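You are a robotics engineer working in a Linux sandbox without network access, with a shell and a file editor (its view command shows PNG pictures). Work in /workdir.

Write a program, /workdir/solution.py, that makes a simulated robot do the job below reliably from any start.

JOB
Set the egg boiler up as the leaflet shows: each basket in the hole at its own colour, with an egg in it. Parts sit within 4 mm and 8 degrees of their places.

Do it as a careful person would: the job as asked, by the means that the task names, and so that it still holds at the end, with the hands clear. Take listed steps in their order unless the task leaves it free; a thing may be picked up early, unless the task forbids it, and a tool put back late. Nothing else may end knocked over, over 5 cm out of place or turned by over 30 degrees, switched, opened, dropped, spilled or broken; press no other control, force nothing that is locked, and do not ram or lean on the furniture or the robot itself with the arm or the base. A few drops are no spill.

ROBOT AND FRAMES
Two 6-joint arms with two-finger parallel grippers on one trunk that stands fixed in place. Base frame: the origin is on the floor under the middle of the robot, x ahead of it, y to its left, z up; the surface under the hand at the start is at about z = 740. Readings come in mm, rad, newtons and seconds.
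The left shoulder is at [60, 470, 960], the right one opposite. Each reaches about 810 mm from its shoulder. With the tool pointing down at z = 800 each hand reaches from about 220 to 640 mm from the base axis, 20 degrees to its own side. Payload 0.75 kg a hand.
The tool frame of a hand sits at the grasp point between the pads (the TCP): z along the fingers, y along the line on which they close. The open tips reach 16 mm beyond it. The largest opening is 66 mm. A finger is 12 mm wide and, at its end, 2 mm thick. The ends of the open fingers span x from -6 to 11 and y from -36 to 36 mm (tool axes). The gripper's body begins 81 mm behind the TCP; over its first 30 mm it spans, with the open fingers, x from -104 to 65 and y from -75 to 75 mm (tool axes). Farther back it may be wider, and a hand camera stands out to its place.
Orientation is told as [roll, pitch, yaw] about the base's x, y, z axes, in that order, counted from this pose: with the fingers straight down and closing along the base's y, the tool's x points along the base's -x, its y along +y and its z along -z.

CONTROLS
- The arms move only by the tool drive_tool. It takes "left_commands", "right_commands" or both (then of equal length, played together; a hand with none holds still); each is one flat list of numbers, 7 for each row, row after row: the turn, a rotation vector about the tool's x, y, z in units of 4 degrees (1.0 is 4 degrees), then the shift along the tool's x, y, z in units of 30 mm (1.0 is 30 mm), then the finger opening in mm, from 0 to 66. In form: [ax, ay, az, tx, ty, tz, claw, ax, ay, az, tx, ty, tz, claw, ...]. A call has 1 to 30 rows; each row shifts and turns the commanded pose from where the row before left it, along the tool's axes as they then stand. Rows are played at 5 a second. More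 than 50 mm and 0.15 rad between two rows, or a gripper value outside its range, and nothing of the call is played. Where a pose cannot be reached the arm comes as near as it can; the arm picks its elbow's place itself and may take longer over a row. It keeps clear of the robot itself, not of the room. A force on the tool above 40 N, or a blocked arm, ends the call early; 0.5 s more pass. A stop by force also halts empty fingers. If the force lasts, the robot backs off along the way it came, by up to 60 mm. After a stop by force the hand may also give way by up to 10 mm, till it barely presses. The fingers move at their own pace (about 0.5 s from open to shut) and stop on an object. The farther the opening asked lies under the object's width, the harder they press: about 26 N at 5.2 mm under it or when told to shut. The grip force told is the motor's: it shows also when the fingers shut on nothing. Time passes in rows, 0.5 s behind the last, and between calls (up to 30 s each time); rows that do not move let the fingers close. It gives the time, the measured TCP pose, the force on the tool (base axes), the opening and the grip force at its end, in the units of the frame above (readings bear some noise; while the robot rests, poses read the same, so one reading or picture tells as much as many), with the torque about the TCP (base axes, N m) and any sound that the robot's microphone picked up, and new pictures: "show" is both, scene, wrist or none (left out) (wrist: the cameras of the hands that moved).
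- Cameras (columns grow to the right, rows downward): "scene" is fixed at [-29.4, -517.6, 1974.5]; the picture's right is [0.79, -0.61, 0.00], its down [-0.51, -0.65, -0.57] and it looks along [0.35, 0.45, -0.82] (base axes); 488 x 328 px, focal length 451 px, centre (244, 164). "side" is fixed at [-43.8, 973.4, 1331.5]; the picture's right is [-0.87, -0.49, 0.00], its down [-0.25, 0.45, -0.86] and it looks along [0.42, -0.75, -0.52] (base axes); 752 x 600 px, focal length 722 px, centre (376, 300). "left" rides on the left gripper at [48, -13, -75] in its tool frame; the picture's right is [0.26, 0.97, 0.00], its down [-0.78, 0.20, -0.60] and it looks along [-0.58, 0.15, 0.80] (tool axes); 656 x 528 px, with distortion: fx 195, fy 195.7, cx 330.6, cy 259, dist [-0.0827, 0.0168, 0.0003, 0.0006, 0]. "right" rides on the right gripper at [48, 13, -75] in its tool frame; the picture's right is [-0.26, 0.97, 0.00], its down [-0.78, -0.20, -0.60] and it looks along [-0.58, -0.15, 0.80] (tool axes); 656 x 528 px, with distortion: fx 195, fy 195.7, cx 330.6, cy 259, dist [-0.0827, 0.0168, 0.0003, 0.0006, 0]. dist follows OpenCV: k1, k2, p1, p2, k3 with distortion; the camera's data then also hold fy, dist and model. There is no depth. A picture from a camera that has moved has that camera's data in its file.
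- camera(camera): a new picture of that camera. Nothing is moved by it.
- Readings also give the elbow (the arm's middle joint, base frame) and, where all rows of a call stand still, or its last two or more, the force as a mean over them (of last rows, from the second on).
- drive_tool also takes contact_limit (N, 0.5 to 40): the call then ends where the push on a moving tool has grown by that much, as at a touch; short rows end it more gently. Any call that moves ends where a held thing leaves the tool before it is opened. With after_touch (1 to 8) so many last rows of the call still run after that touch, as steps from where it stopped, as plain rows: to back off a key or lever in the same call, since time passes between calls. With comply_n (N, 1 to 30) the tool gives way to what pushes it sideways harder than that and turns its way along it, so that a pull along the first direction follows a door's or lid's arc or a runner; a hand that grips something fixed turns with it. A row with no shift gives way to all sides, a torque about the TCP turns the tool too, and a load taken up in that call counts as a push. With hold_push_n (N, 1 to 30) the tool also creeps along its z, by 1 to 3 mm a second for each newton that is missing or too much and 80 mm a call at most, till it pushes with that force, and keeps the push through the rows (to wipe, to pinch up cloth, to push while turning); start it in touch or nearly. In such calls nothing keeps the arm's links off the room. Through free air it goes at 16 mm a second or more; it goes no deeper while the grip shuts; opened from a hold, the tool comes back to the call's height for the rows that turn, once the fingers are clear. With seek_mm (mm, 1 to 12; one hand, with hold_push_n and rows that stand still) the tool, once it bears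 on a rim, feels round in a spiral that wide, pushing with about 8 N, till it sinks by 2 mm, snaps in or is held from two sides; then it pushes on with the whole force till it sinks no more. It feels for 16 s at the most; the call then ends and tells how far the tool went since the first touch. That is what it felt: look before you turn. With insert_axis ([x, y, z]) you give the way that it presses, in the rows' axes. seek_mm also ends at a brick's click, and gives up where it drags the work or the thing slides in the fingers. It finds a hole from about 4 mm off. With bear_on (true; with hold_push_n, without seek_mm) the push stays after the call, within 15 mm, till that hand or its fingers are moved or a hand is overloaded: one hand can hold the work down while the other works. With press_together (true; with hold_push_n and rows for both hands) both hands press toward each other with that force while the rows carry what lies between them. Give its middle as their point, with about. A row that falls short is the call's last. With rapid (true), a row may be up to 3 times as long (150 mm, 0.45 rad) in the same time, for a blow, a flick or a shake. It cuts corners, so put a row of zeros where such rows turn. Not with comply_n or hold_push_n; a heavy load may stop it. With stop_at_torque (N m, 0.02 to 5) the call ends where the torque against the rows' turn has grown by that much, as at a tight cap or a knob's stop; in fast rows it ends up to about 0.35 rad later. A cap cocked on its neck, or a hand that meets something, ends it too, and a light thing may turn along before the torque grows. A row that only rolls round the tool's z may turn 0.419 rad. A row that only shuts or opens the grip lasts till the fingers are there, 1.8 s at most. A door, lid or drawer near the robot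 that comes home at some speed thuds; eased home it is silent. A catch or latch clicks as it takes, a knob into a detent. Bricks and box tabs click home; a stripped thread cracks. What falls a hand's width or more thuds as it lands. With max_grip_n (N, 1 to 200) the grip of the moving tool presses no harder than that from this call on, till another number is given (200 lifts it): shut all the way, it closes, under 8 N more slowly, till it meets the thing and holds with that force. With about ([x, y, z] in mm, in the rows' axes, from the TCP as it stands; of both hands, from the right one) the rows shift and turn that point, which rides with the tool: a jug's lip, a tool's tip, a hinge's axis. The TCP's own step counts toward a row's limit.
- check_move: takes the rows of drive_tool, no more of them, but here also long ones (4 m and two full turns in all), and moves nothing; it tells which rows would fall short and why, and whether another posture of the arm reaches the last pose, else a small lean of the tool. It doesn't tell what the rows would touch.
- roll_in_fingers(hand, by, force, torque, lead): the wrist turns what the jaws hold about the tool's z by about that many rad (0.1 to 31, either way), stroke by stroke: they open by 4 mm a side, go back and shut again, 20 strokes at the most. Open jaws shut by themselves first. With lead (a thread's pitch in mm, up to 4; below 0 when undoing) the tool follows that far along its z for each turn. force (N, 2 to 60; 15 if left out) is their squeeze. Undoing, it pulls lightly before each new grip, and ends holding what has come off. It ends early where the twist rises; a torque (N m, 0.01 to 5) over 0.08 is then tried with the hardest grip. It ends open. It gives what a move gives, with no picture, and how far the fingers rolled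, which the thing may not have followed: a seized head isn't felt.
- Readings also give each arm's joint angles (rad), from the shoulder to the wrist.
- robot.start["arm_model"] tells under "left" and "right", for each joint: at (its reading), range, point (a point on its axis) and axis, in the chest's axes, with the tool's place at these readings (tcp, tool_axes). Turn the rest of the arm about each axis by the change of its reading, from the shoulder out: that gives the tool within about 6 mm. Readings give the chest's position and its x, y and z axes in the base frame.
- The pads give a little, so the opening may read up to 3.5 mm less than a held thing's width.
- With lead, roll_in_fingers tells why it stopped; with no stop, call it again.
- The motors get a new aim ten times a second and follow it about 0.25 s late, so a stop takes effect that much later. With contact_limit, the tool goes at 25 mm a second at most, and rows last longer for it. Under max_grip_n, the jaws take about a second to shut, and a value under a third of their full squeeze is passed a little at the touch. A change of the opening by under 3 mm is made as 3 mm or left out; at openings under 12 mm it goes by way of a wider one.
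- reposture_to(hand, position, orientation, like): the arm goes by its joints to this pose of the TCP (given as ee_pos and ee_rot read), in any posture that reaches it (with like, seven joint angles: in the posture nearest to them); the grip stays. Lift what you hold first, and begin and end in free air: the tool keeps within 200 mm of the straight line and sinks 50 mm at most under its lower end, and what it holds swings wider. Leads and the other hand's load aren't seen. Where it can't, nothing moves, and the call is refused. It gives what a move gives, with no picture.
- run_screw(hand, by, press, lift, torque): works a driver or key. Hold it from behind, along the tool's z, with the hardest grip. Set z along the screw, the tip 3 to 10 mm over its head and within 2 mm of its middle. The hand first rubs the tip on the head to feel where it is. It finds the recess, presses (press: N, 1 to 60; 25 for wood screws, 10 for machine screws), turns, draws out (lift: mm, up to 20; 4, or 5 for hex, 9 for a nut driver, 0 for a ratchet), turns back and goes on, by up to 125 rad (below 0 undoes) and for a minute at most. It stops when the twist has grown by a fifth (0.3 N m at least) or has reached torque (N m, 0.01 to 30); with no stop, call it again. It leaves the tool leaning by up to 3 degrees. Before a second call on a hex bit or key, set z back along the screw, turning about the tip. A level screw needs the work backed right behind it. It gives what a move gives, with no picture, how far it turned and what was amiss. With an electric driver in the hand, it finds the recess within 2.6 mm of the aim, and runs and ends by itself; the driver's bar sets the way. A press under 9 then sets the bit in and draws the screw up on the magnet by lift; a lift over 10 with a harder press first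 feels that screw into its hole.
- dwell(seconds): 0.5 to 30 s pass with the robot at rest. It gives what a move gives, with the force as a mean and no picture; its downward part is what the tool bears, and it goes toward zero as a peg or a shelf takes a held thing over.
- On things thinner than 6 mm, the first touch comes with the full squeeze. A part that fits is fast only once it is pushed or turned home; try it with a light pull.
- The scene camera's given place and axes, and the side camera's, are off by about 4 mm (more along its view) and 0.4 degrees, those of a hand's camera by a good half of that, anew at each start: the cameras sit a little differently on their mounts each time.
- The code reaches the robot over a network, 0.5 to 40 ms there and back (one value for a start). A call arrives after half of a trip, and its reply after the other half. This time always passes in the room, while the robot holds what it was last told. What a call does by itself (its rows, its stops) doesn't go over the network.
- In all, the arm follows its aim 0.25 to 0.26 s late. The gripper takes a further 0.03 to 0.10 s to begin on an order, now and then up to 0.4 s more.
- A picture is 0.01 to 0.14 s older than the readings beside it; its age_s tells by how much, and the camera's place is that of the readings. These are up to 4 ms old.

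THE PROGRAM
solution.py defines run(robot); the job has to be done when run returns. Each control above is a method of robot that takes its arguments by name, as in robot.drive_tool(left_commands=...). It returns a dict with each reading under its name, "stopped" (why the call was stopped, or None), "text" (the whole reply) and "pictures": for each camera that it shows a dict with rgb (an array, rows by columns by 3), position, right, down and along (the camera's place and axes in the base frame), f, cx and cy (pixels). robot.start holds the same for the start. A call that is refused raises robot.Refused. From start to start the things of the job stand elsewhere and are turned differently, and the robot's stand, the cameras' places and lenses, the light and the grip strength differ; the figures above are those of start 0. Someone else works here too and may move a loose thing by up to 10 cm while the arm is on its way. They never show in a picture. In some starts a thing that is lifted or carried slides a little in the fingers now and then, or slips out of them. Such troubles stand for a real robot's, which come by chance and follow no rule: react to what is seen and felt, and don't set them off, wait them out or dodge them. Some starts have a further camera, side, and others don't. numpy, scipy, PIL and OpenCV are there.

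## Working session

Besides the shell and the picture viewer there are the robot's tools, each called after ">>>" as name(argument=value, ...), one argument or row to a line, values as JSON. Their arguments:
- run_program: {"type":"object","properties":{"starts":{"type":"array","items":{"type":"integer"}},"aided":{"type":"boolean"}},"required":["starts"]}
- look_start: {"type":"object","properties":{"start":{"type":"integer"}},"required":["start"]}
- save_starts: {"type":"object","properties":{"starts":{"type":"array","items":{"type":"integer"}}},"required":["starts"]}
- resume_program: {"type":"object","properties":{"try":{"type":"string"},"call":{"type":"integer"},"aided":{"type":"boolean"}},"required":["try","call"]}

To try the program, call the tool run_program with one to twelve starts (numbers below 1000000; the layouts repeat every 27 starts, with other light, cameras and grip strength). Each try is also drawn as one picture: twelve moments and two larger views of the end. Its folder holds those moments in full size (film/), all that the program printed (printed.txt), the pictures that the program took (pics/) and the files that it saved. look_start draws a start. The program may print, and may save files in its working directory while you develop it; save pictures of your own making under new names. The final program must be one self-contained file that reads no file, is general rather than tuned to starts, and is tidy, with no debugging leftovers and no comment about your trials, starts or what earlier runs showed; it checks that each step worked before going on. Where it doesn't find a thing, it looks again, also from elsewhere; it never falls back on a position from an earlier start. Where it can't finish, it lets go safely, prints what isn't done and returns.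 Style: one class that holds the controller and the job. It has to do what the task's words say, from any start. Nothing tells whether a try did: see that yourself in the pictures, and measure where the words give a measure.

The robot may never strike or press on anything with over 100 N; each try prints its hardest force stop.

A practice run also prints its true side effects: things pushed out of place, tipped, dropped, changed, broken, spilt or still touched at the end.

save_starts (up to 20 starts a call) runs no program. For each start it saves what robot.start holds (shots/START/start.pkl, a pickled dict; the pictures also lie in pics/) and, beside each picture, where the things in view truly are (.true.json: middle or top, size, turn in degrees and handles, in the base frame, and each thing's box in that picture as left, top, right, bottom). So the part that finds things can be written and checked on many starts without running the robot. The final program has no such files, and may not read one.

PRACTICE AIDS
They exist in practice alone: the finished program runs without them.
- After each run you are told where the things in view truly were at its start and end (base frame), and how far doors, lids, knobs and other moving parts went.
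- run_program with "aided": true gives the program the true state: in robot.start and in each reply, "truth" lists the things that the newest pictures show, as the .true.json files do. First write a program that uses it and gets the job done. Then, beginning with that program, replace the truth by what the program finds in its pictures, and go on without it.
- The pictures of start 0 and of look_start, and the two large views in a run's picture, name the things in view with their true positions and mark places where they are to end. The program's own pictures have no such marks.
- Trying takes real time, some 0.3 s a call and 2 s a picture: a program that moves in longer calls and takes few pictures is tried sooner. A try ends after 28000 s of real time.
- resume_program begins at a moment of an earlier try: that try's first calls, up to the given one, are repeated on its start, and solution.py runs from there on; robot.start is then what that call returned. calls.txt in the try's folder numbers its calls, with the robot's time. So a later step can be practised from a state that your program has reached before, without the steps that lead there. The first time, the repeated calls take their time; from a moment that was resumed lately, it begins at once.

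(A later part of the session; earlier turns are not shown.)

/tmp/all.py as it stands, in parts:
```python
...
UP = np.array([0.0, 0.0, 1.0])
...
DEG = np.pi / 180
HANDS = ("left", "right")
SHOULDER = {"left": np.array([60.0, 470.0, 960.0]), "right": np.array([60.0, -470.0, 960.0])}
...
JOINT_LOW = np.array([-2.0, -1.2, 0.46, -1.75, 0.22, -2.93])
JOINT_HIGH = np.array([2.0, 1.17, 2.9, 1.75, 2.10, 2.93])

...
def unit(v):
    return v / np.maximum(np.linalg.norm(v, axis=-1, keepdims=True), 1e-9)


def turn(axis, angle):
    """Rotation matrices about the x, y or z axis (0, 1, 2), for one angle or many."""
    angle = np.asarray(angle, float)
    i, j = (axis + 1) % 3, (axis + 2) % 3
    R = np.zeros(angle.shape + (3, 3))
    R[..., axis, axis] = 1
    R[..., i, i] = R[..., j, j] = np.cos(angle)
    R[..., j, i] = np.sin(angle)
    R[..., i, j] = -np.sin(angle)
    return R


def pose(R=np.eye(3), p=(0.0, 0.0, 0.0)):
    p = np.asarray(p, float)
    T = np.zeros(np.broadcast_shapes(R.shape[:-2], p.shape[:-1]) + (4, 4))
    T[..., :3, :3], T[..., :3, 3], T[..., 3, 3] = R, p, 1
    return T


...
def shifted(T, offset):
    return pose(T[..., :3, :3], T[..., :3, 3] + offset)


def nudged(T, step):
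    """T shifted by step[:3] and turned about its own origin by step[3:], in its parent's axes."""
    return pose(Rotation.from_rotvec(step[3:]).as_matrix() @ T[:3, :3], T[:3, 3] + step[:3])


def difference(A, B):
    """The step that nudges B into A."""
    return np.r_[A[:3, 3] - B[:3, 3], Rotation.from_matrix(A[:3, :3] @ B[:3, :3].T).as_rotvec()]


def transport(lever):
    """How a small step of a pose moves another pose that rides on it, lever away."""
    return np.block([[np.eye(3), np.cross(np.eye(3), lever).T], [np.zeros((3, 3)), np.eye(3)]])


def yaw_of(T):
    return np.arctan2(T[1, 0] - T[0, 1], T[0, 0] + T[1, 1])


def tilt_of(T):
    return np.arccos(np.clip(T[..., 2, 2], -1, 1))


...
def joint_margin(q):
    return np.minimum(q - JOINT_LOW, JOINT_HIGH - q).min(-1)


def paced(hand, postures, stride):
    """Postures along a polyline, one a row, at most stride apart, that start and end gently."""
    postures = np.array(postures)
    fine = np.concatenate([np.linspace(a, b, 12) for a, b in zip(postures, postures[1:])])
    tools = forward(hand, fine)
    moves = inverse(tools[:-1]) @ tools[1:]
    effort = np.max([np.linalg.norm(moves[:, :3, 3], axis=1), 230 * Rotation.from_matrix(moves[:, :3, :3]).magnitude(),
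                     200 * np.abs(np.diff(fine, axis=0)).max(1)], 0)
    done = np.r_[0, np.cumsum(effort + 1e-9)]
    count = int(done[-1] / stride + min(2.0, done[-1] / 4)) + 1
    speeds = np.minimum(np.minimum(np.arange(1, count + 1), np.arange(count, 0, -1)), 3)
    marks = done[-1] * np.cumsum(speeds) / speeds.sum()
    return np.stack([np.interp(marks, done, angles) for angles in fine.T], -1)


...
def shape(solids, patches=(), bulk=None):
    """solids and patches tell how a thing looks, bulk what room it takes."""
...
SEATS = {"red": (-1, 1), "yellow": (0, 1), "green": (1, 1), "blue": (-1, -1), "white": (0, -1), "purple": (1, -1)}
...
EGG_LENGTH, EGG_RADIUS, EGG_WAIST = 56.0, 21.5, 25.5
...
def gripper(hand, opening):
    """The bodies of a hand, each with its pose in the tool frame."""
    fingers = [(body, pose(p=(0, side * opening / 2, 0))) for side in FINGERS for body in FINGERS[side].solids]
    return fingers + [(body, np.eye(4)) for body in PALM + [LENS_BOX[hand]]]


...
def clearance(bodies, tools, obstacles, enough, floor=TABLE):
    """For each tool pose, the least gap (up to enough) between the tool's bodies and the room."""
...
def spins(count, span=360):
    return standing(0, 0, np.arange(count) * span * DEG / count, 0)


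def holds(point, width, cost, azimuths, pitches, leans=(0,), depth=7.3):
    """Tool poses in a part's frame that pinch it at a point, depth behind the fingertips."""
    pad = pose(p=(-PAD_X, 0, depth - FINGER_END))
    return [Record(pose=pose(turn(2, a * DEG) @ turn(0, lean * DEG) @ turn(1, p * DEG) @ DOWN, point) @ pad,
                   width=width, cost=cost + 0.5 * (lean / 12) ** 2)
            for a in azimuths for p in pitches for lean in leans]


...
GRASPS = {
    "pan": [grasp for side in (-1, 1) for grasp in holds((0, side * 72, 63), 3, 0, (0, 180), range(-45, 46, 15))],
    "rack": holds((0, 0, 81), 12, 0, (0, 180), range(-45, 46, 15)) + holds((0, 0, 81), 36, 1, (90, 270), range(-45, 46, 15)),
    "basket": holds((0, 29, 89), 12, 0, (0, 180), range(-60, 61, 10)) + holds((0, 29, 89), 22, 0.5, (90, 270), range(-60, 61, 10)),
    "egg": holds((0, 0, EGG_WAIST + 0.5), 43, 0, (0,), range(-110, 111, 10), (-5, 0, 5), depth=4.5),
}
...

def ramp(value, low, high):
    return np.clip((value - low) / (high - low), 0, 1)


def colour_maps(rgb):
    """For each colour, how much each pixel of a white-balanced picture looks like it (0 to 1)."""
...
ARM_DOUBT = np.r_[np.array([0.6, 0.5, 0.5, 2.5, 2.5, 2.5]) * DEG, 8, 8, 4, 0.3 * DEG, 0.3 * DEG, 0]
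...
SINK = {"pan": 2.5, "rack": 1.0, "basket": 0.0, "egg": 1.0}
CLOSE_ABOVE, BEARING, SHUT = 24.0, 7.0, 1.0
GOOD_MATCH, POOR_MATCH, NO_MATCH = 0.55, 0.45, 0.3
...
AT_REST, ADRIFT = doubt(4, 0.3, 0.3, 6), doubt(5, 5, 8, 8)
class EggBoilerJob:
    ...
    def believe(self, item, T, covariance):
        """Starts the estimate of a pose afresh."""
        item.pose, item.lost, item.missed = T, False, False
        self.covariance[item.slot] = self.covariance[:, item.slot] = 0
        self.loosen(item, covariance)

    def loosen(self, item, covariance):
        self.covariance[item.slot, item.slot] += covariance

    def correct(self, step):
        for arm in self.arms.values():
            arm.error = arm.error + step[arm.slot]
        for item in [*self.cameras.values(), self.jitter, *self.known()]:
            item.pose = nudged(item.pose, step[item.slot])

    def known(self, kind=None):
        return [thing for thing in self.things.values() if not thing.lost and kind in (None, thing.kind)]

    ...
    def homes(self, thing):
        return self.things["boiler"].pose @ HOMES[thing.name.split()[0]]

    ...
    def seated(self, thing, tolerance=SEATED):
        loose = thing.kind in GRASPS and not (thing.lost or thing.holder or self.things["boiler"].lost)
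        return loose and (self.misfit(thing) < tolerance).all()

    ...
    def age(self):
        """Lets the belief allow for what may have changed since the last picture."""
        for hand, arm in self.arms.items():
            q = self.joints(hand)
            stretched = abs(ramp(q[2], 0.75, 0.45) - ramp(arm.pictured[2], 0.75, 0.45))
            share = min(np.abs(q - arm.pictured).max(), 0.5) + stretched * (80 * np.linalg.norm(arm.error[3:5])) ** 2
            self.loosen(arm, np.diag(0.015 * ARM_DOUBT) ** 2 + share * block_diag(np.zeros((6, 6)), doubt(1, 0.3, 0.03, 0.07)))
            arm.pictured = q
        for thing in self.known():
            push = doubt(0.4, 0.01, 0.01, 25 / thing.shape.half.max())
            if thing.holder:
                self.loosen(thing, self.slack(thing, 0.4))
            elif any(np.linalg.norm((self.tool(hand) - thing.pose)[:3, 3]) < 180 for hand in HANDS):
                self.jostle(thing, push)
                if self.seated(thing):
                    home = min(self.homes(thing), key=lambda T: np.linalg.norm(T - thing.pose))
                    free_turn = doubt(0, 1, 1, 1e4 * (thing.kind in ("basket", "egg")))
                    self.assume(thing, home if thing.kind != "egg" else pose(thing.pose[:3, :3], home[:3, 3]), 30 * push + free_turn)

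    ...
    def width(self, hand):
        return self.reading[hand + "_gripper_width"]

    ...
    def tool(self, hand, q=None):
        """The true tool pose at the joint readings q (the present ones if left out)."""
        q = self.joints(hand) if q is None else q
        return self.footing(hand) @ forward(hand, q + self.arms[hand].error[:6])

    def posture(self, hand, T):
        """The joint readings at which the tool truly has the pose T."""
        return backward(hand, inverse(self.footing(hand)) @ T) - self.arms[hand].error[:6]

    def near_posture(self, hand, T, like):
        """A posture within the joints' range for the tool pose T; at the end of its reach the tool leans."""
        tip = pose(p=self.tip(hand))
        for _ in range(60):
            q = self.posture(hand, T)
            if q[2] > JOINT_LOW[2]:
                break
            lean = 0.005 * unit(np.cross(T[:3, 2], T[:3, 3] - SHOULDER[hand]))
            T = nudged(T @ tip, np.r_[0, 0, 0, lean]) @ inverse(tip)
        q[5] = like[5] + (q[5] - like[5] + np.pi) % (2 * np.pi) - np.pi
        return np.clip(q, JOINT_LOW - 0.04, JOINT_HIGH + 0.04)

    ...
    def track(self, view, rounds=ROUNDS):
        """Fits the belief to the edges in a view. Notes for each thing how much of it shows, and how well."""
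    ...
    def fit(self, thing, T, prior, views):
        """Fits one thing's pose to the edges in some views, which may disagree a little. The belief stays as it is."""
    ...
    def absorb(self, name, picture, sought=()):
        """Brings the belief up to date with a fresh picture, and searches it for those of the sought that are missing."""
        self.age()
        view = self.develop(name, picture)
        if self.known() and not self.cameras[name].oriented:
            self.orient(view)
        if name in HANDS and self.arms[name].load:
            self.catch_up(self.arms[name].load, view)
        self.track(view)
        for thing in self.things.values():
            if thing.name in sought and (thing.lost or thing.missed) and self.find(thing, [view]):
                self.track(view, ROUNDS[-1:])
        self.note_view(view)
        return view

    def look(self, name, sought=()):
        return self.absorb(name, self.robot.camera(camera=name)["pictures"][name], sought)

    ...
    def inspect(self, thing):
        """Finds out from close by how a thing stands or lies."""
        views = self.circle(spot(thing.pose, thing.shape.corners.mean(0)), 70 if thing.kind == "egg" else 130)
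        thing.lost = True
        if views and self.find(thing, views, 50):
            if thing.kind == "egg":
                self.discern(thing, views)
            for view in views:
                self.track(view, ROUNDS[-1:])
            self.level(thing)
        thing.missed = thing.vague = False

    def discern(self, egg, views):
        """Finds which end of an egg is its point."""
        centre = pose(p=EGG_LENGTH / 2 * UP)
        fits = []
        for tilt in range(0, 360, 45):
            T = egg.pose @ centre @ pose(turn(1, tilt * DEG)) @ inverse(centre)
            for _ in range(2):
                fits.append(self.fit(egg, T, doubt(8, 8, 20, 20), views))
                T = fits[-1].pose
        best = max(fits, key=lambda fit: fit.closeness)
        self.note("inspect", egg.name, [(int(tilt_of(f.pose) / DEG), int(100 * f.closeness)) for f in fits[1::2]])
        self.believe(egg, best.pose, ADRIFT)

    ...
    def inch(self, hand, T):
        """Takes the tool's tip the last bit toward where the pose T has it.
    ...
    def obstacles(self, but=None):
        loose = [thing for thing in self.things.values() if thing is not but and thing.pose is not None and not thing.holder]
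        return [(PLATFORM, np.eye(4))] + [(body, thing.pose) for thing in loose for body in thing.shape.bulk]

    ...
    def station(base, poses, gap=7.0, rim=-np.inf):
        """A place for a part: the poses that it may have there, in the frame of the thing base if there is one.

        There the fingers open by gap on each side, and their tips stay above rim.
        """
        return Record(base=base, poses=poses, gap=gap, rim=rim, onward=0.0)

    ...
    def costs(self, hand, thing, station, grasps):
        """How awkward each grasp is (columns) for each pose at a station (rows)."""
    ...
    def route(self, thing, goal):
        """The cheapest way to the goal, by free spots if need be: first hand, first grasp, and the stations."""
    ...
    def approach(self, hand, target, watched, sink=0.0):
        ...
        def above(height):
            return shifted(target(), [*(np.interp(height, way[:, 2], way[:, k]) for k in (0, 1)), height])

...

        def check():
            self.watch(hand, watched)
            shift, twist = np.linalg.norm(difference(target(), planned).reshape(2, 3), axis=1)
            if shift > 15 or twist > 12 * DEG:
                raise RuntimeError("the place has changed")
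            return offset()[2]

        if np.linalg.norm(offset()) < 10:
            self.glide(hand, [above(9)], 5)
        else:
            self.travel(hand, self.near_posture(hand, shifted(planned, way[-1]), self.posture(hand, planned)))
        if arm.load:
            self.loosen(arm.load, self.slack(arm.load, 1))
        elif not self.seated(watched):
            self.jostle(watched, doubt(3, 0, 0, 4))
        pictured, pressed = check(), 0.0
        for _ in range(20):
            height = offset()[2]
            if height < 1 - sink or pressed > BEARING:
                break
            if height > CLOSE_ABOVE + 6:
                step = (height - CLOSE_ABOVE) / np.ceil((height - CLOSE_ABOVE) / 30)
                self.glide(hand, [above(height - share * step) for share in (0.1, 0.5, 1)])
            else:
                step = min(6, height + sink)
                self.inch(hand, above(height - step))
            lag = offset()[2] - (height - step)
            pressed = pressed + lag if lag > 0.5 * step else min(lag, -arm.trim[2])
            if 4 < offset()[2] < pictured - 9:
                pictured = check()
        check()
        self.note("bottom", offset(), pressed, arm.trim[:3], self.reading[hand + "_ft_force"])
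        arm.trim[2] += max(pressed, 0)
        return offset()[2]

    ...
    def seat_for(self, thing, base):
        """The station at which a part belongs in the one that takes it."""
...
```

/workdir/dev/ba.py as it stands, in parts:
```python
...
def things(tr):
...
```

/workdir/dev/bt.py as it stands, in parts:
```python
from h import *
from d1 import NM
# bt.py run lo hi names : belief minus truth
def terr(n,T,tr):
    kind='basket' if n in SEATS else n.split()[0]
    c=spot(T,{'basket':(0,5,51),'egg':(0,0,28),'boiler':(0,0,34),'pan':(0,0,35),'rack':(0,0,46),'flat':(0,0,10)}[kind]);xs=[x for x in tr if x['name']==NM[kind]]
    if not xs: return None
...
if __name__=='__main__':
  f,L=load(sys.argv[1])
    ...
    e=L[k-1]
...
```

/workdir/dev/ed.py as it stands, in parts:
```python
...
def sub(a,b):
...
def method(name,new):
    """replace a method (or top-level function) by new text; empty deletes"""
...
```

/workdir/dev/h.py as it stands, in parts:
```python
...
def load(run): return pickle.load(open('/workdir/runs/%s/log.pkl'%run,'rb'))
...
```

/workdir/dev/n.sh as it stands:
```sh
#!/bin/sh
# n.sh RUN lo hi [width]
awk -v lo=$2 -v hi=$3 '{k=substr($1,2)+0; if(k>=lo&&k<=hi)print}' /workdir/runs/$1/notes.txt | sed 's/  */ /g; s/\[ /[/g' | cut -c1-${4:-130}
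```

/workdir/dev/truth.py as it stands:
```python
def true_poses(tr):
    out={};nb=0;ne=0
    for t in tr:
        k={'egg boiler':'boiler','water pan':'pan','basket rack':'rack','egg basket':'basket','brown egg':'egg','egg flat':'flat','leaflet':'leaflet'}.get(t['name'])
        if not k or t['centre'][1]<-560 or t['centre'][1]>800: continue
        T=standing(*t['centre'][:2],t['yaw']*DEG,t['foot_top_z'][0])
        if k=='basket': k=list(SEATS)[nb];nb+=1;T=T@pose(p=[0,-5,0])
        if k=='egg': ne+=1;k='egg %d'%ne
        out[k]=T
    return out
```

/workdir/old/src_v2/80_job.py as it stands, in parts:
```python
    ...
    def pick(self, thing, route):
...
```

```bash
cd /workdir/dev && export OMP_NUM_THREADS=1 OPENBLAS_NUM_THREADS=1 && python3 sum.py 011 61 | grep -E "^ (4[6-9]|5[0-4])[0-9] " | cut -c1-100; python3 bt.py 011_start61 480 550 "egg 3" | awk '{printf "%s:(%s,%s,%s) t%s/%s  ",$1,$5,$6,$7,$9,$10}'; echo; ./n.sh 011_start61 530 548 110 | grep -v look; ./n.sh 011_start61 972 1056 150 | grep -E "egg 3 " | grep -v guess; python3 show.py 011_start61 -539,-541,-546,1040 1.3 170,90,490,380
```

```text
 468 e3>gre R43 c7 T 
 504 e3>gre L43 c4 P ok(3.8,0) 
 546 e5>blu R43 c8 T 
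481:(-3.4,4.6,-0.4) t0.6/1.0  486:(-3.7,5.5,-0.2) t2.0/1.0  488:(-5.0,4.7,-0.0) t0.3/1.0  490:(-5.0,4.2,-0.3) t0.2/2.0  493:(-4.8,4.5,-0.8) t0.4/2.0  497:(-5.8,4.0,-0.3) t0.7/1.0  499:(-5.8,3.8,-0.0) t0.1/0.0  504:(-5.4,4.0,-0.1) t0.1/0.0  507:(-4.8,4.6,-0.1) t0.1/0.0  509:(-4.8,4.4,-0.1) t0.2/0.0  512:(-4.7,4.1,-0.2) t0.2/0.0  515:(-4.5,3.8,-0.2) t0.2/0.0  517:(-4.3,3.0,-0.6) t0.4/1.0  522:(-4.8,3.6,0.7) t1.2/1.0  524:(-5.9,7.3,-0.4) t0.5/1.0  526:(-5.7,7.4,0.4) t0.5/2.0  528:(-5.2,6.9,-0.8) t0.8/2.0  530:(-5.6,6.9,0.3) t1.6/1.0  533:(-6.2,7.6,-0.1) t0.2/3.0  536:(-6.6,6.8,0.7) t0.9/2.0  539:(-6.5,7.4,0.1) t0.8/3.0  541:(-5.7,6.8,-0.3) t0.3/14.0  546:(-5.8,6.0,-0.3) t0.5/14.0  549:(-5.5,5.7,-0.3) t0.5/14.0  
[532 667] hop l z791 err [1.2 -0.5 -1.6] [-0.2 -0.2 0.1] trim [-2.8 0.5 -2.3]
[534 669] hop l z784 err [-0.1 0.4 0.1] [0.4 -0.5 2.9] trim [-3. 0.5 -0.7]
[535 670] hop l z778 err [-1.6 1. -1.2] [0.6 -0.2 2.9] trim [-3.5 -0.2 -0.7]
[537 671] hop l z771 err [0. -1.4 2.2] [0.3 -0.6 3.1] trim [-2.3 -0.9 0.5]
[538 672] hop l z768 err [0.2 -1.5 0.6] [0.3 -0.6 3. ] trim [-2.9 0.7 -1.8]
[539 672] bottom [0. -0.2 -0.4] 0.61 [-2.9 0.7 -1.8] [-1.3, 0.4, 2.3]
[542 675] hop l z800 err [-1.2 1.8 -5.3] [0.5 0.3 -0. ] trim [-3.3 1.5 -1.2]
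[543 676] hop l z806 err [-1.2 1.9 -1.9] [0.3 0.1 -0. ] trim [-2.5 0.2 4. ]
[544 678] hop l z818 err [-0.1 -0.1 1.8] [-0.3 -0.7 -0. ] trim [-1.9 -0.8 5.8]
[546 680] released egg 3 [557.3 95.8 767.7] [3.8 0.5 0.3 0. ] 0.76
[546 680] route egg 5 blue right 8.01 43 [158.1 28.6 0.2 0. ]
[972 1241] seek egg 3 False 22.00 0.23
[980 1261] found egg 3 [567. 86. 769.7] 6.43 14.48 103.58 0.70
[980 1261] inspect egg 3 [(16, 39), (15, 39), (102, 21), (160, 26), (160, 25), (159, 25), (138, 25), (15, 39)]
[1032 1350] route egg 3 green left 10.71 43 [6.1 1.5 13.9 0. ]
[1040 1362] SETBACK egg 3 does not show as expected
[1044 1368] seek egg 3 False 35.94 0.54
[1050 1378] found egg 3 [566. 87.7 768.2] 8.71 0.21 94.07 0.67
[1050 1378] inspect egg 3 [(5, 40), (4, 38), (107, 22), (179, 34), (176, 34), (178, 33), (91, 17), (5, 40)]
[1056 1395] review egg 3 4.85 67.27 0.69
```

View /workdir/v/show.png

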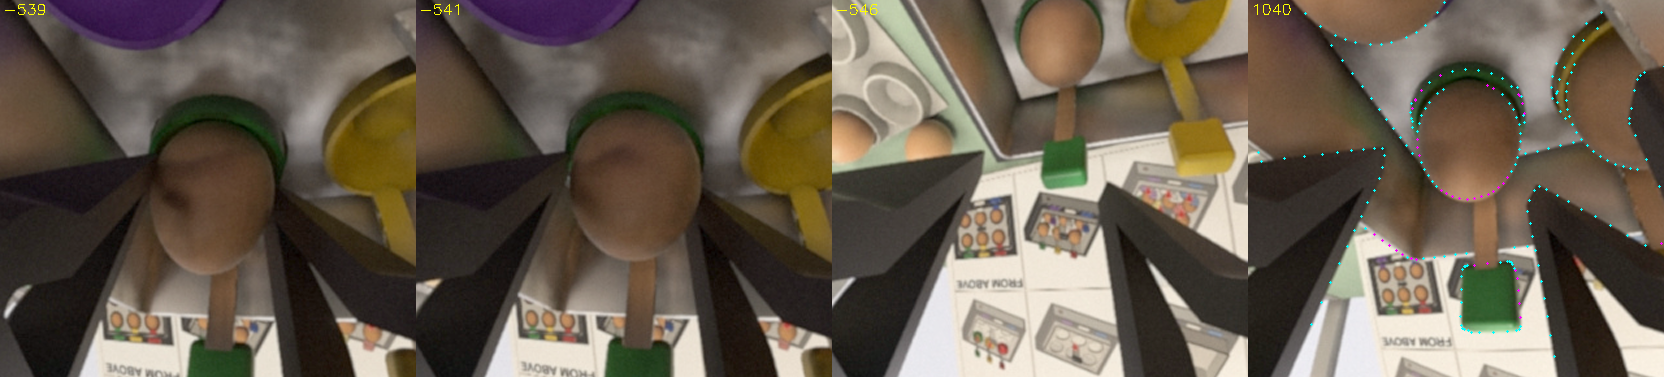

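```bash
cd /workdir/dev && export OMP_NUM_THREADS=1 OPENBLAS_NUM_THREADS=1 && python3 - <<'E'
from ed import *
method('assume','''
    def assume(self, thing, T, covariance, base=None):
        """Takes it as measured that a thing has the pose T, which rides on the thing base if there is one."""
        H, P = np.zeros((6, len(self.covariance))), self.covariance
        H[:, thing.slot] = np.eye(6)
        if base:
            H[:, base.slot] = -transport((T - base.pose)[:3, 3])
        gain = P @ H.T @ np.linalg.inv(H @ P @ H.T + covariance)
        self.correct(gain @ difference(T, thing.pose))
        self.covariance = P - gain @ H @ P
''')
sub('''                    self.assume(thing, home if thing.kind != "egg" else pose(thing.pose[:3, :3], home[:3, 3]), 30 * push + free_turn)''',
'''                    if thing.kind == "egg":
                        home = pose(thing.pose[:3, :3], home[:3, 3])
                    self.assume(thing, home, 60 * push + free_turn, self.things["boiler"])''')
sub('''        self.track(view)
        for thing in self.things.values():''','''        self.track(view)
        matches = [thing.match for thing in self.known() if thing.shown > 10 and not thing.holder]
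        if name in HANDS and len(matches) > 2 and np.median(matches) < NO_MATCH:
            self.note("astray", name)
            self.loosen(self.arms[name], np.diag(0.5 * ARM_DOUBT) ** 2)
            self.track(view)
        for thing in self.things.values():''')
sub('''    done = np.r_[0, np.cumsum(effort + 1e-9)]''','''    done = np.r_[0, np.cumsum(effort * (1 + 1.5 * stretch_of(fine[1:])) + 1e-9)]''')
sub('''def paced(hand, postures, stride):
    """Postures along a polyline, one a row, at most stride apart, that start and end gently."""''','''def stretch_of(q):
    """How nearly the arm is straight, from 0 to 1."""
    return ramp(q[..., 2], 0.75, 0.45)


def paced(hand, postures, stride):
    """Postures along a polyline, one a row and at most stride apart; closer at its ends and at full stretch."""''')
sub('abs(ramp(q[2], 0.75, 0.45) - ramp(arm.pictured[2], 0.75, 0.45))','abs(stretch_of(q) - stretch_of(arm.pictured))')
sub('''def ramp(value, low, high):
    return np.clip((value - low) / (high - low), 0, 1)


''','')
sub('''def turn(axis, angle):''','''def ramp(value, low, high):
    return np.clip((value - low) / (high - low), 0, 1)


def turn(axis, angle):''')
method('watch','''
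    def watch(self, hand, thing, strictly=True):
        """Takes a picture with a hand, and makes sure that its load and a thing are still where they were."""
        if self.arms[hand].load and self.width(hand) < SHUT:
            raise RuntimeError("the hand is empty")
        self.look(hand)
        if thing and thing.shown > 14:
            least = (0.62 if thing.kind == "egg" else POOR_MATCH) - 0.07 * self.tries["searches", thing.name]
            thing.missed = thing.match < (least if strictly and not self.seated(thing) else min(least, NO_MATCH))
            if thing.missed:
                raise RuntimeError(f"{thing.name} does not show as expected")
''')
sub('''        def check():
            self.watch(hand, watched)''','''        def check(strictly=False):
            self.watch(hand, watched, strictly)''')
sub('pictured, pressed = check(), 0.0','pictured, pressed, easy = check(strictly=True), 0.0, arm.trim[:2]')
sub('''for share in (0.1, 0.5, 1)])
            else:
                step = min(6, height + sink)
                self.inch(hand, above(height - step))
''','''for share in (0.1, 0.5, 1)])
            else:
                step = min(6, height + sink)
                strained = np.linalg.norm(arm.trim[:2] - easy) > STRAIN
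                self.inch(hand, shifted(self.tool(hand), -step * UP) if strained else above(height - step))
            if height > CLOSE_ABOVE - 6:
                easy = arm.trim[:2]
''')
sub('CLOSE_ABOVE, BEARING, SHUT = 24.0, 7.0, 1.0','CLOSE_ABOVE, BEARING, STRAIN, SHUT = 24.0, 7.0, 4.5, 1.0')
sub('best = max(fits, key=lambda fit: fit.closeness)\n        self.note("inspect"','best = max(fits, key=lambda fit: fit.closeness + 0.05 * (tilt_of(fit.pose) < 30 * DEG))\n        self.note("inspect"')
sub('JOINT_HIGH = np.array([2.0, 1.17,','JOINT_HIGH = np.array([2.0, 1.21,')
sub('np.clip(q, JOINT_LOW - 0.04, JOINT_HIGH + 0.04)','np.clip(q, JOINT_LOW - 0.04, JOINT_HIGH + 0.025)')
E
cat > feas.py <<'E'
from h import *
from d1 import truth_of
# best egg grasps for pick and for each basket, per layout
class Job(EggBoilerJob):
    def note(s,*a): pass
for k in eval(sys.argv[1]):
    st=pickle.load(open('/workdir/shots/%d/start.pkl'%k,'rb'));j=Job(Record(start=st))
    trs=[json.load(open(f))['things'] for f in glob.glob('/workdir/shots/%d/pics/*.true.json'%k)]
    for n,T in true_poses(max(trs,key=lambda t:len(true_poses(t)))).items(): j.believe(j.things[n],T,AT_REST)
    out=[]
    for n in ['pan','rack',*SEATS]:
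        t=j.things[n];c=j.route(t,j.seat_for(t,j.things['rack'])).cost;t.pose=j.homes(t)[0]
        if c>7: out.append('%s %.0f'%(n,c))
    G=GRASPS['egg']
    for e in j.known('egg'):
        c=min(j.costs(h,e,j.station(None,e.pose@spins(48)),G).min() for h in HANDS)
        if c>3.5: out.append('pick(%d,%d)t%d d%d c%.0f'%(*e.pose[:2,3],tilt_of(e.pose)/DEG,min(np.linalg.norm((e.pose[:3,3]-SHOULDER[h])[:2]) for h in HANDS),c))
    for n in ('red','green','blue','purple'):
        b=j.things[n];c=min(j.costs(h,e,j.seat_for(e,b),G).min() for h in HANDS)
        if c>5: out.append('%s d%d c%.0f'%(n,min(np.linalg.norm((b.pose[:3,3]-SHOULDER[h])[:2]) for h in HANDS),c))
    print(k,*out,sep='  ',flush=True)
E
(python3 feas.py "range(0,14)" > /tmp/a.txt 2>&1 & python3 feas.py "range(14,27)" > /tmp/b.txt 2>&1; wait; cat /tmp/a.txt /tmp/b.txt)
```

```text
0
1
2
3  pick(605,68)t0 d677 cinf
4  red d565 c7  green d655 cinf  purple d701 c9
5
6
7
8
9  green d697 c12  purple d646 cinf
10
11
12
13
14
15
16
17  pick(701,85)t0 d747 cinf
18
19
20
21  purple d598 c6
22
23
24
25
26
```

```bash
cd /workdir/dev && export OMP_NUM_THREADS=1 OPENBLAS_NUM_THREADS=1 && cat > feas2.py <<'E'
from h import *
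from d1 import truth_of
class Job(EggBoilerJob):
    def note(s,*a): pass
k=int(sys.argv[1])
st=pickle.load(open('/workdir/shots/%d/start.pkl'%k,'rb'));j=Job(Record(start=st))
trs=[json.load(open(f))['things'] for f in glob.glob('/workdir/shots/%d/pics/*.true.json'%k)]
for n,T in true_poses(max(trs,key=lambda t:len(true_poses(t)))).items(): j.believe(j.things[n],T,AT_REST)
B=j.things['boiler'];B0=B.pose;e=j.things['egg 1'];print(k,{t.name[:5]:tuple(t.pose[:2,3].astype(int).tolist()) for t in j.known()},yaw_of(B0)/DEG)
obs=j.obstacles(B);way=unit((SHOULDER['left']-B0[:3,3])*[1,1,0])
for d,a,yaw in [(0,0,0),(15,0,0),(25,0,0),(35,0,0),(42,0,0),(42,-30,0),(42,30,0),(30,0,-15),(30,0,15),(0,0,-20),(0,0,20),(70,0,0)]:
    B.pose=nudged(B0,np.r_[turn(2,a*DEG)@way*d,0,0,yaw*DEG])
    for n in ['pan','rack',*SEATS]: t=j.things[n];t.pose=j.homes(t)[0]
    out=[]
    for n in SEATS:
        b=j.things[n];c=min(j.costs(h,e,j.seat_for(e,b),GRASPS['egg']).min() for h in HANDS);out.append('%s %.1f'%(n[:3],c))
    print(d,a,yaw,*out,'room %.0f'%clearance([(b,np.eye(4)) for b in B.shape.bulk],B.pose[None],obs,50,floor=0)[0],flush=True)
E
(python3 feas2.py 4 > /tmp/a.txt 2>&1 & python3 feas2.py 9 > /tmp/b.txt 2>&1; wait; cat /tmp/a.txt /tmp/b.txt)
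```

```text
4 {'boile': (524, 39), 'pan': (689, 402), 'rack': (383, 307), 'red': (313, -90), 'yello': (426, -269), 'green': (314, 125), 'blue': (310, -289), 'purpl': (414, -149), 'egg 1': (517, -174), 'egg 2': (517, -240), 'egg 3': (582, -401), 'egg 4': (652, -149), 'egg 5': (712, -250), 'egg 6': (659, -358), 'flat': (550, -240), 'white': (325, 46)} 4.0
0 0 0 red 6.8 yel 3.0 gre inf blu 4.2 whi 2.8 pur 8.8 room 32
15 0 0 red 3.4 yel 2.5 gre 12.2 blu 3.2 whi 2.2 pur 8.2 room 22
25 0 0 red 3.2 yel 2.4 gre 7.6 blu 3.1 whi 2.0 pur 8.1 room 21
35 0 0 red 3.1 yel 2.2 gre 7.1 blu 3.0 whi 1.8 pur 4.8 room 18
42 0 0 red 3.1 yel 1.7 gre 7.0 blu 3.0 whi 1.6 pur 4.5 room 13
42 -30 0 red 3.1 yel 2.0 gre 7.1 blu 3.0 whi 1.8 pur 4.6 room 18
42 30 0 red 3.1 yel 2.0 gre 7.0 blu 3.0 whi 1.7 pur 4.7 room 7
30 0 -15 red 3.1 yel 2.4 gre inf blu 3.1 whi 2.1 pur 8.1 room 8
30 0 15 red 3.3 yel 2.4 gre 6.9 blu 3.1 whi 1.9 pur 4.6 room 7
0 0 -20 red 3.8 yel 3.9 gre inf blu 4.1 whi 3.3 pur inf room 25
0 0 20 red 6.8 yel 3.2 gre 7.4 blu 4.2 whi 2.4 pur 8.3 room 21
70 0 0 red 3.0 yel 1.4 gre 3.3 blu 2.9 whi 1.4 pur 4.1 room -0
9 {'boile': (533, 59), 'pan': (635, 421), 'rack': (391, 449), 'red': (325, -53), 'yello': (335, -237), 'green': (306, 154), 'blue': (364, -333), 'purpl': (413, -150), 'egg 1': (516, -176), 'egg 2': (513, -242), 'egg 3': (552, -413), 'egg 4': (690, -197), 'egg 5': (579, -245), 'egg 6': (700, -280), 'flat': (546, -244), 'white': (344, 84)} -76.0
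0 0 0 red 3.6 yel 2.9 gre 12.0 blu 3.5 whi 2.8 pur inf room 25
15 0 0 red 3.2 yel 2.2 gre 9.2 blu 3.2 whi 2.5 pur inf room 37
25 0 0 red 3.1 yel 2.0 gre 5.5 blu 3.1 whi 2.4 pur 12.1 room 34
35 0 0 red 3.0 yel 1.6 gre 3.4 blu 3.1 whi 1.7 pur 7.6 room 34
42 0 0 red 3.0 yel 1.5 gre 3.2 blu 3.1 whi 1.6 pur 7.1 room 27
42 -30 0 red 3.0 yel 1.6 gre 3.3 blu 3.1 whi 1.7 pur 7.2 room 26
42 30 0 red 3.0 yel 1.6 gre 3.4 blu 3.1 whi 1.7 pur 8.2 room 15
30 0 -15 red 3.0 yel 1.7 gre 3.4 blu 3.1 whi 1.9 pur 7.0 room 20
30 0 15 red 3.1 yel 1.8 gre 5.6 blu 3.1 whi 2.0 pur 12.4 room 13
0 0 -20 red 3.5 yel 2.3 gre 9.2 blu 6.8 whi 2.7 pur 12.0 room 50
0 0 20 red 3.4 yel 3.7 gre inf blu 3.3 whi 7.5 pur inf room 8
70 0 0 red 2.9 yel 1.4 gre 3.0 blu 3.0 whi 1.4 pur 3.2 room 16
```

```bash
cd /workdir/dev && export OMP_NUM_THREADS=1 OPENBLAS_NUM_THREADS=1 && python3 - <<'E'
s=open('feas2.py').read()
s=s[:s.index('for d,a,yaw')].replace("print(k,","(k,")+'''
for n in ['pan','rack',*SEATS]: t=j.things[n];t.pose=j.homes(t)[0]
for lift,leans in [(0,(-5,0,5)),(0,(-20,-15,-10,10,15,20)),(5,(-5,0,5)),(10,(-5,0,5)),(5,(-20,-15,-10,10,15,20))]:
    G=holds((0,0,EGG_WAIST+.5+lift),43,0,(0,),range(-50,51,5),leans,depth=4.5);out=[]
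    for g in G: g.cost=0
    for n in ('green','purple'):
        b=j.things[n];S=j.seat_for(e,b);c=np.array([j.costs(h,e,S,G) for h in HANDS]);h,a,g=np.unravel_index(c.argmin(),c.shape);T=b.pose@S.poses[a]@G[g].pose
        out.append('%s %.1f %s p%d l%d gap%.1f m%.2f'%(n[:3],c.min(),HANDS[h],-50+5*(g//len(leans)),leans[g%len(leans)],clearance(gripper(HANDS[h],48),T[None],j.obstacles(e),12)[0],joint_margin(j.posture(HANDS[h],T))))
    print(k,lift,leans[-1],*out,sep=' | ',flush=True)
'''
open('feas3.py','w').write(s)
E
(python3 feas3.py 4 > /tmp/a.txt 2>&1 & python3 feas3.py 9 > /tmp/b.txt 2>&1; wait; cat /tmp/a.txt /tmp/b.txt)
```

```text
4 | 0 | 5 | gre 16.6 left p15 l-5 gap-3.3 m0.07 | pur 8.8 left p-30 l0 gap-1.3 m0.01
4 | 0 | 20 | gre 18.4 left p20 l10 gap-3.3 m0.03 | pur inf left p-50 l-20 gap-4.2 m-0.26
4 | 5 | 5 | gre 12.1 left p15 l-5 gap-2.5 m0.07 | pur 7.0 left p-30 l0 gap-0.6 m0.01
4 | 10 | 5 | gre 10.7 left p-20 l0 gap-2.2 m0.12 | pur 6.5 left p-30 l-5 gap0.1 m0.03
4 | 5 | 20 | gre inf left p-50 l-20 gap-8.0 m0.23 | pur 15.0 left p30 l-15 gap-2.9 m0.01
9 | 0 | 5 | gre 11.9 left p-30 l-5 gap-2.0 m0.05 | pur 14.3 right p-15 l-5 gap-3.2 m0.01
9 | 0 | 20 | gre inf left p-50 l-20 gap-6.5 m-0.26 | pur 17.6 right p-25 l-10 gap-3.3 m0.25
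9 | 5 | 5 | gre 8.7 left p30 l0 gap-1.3 m0.05 | pur 8.3 right p-15 l-5 gap-1.0 m0.00
9 | 10 | 5 | gre 8.1 left p-30 l5 gap0.2 m0.05 | pur 7.0 right p-20 l-5 gap-0.9 m0.15
9 | 5 | 20 | gre 13.0 right p-30 l-10 gap-2.9 m0.01 | pur inf left p-50 l-20 gap-7.1 m-0.26
```

```bash
cd /workdir && wc -l src/*.py dev/*.py
```

```text
   159 src/10_geometry.py
   184 src/20_shapes.py
    45 src/25_grasps.py
   181 src/30_image.py
   328 src/50_belief.py
   205 src/55_find.py
   106 src/60_motion.py
   126 src/70_plan.py
   255 src/80_job.py
   102 dev/20_shapes_proto.py
     9 dev/ae.py
    69 dev/ba.py
    15 dev/ba1.py
    50 dev/ba2.py
    14 dev/bt.py
    20 dev/c1.py
    26 dev/d1.py
    70 dev/debug.py
    19 dev/e1.py
    15 dev/ed.py
    20 dev/eg.py
    15 dev/err1.py
    33 dev/err2.py
     9 dev/err3.py
    11 dev/err4.py
    29 dev/ev.py
    30 dev/exp0.py
    36 dev/exp1.py
    21 dev/exp2.py
     9 dev/exp3.py
    30 dev/fake.py
    21 dev/feas.py
    17 dev/feas2.py
    19 dev/feas3.py
    16 dev/fin.py
    13 dev/fing.py
    23 dev/fing2.py
    29 dev/fit1.py
    27 dev/fit2.py
    22 dev/h.py
    10 dev/hist.py
     9 dev/j.py
    38 dev/k1.py
    32 dev/k2.py
    21 dev/k3.py
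    51 dev/kin.py
    23 dev/m1.py
    25 dev/r1.py
    35 dev/r2.py
     9 dev/s1.py
    13 dev/s2.py
    11 dev/show.py
    16 dev/slip.py
    27 dev/sum.py
    24 dev/t1.py
    17 dev/t2.py
    19 dev/t3.py
    10 dev/truth.py
    38 dev/util.py
    19 dev/z1.py
    24 dev/zoom.py
  2899 total
```

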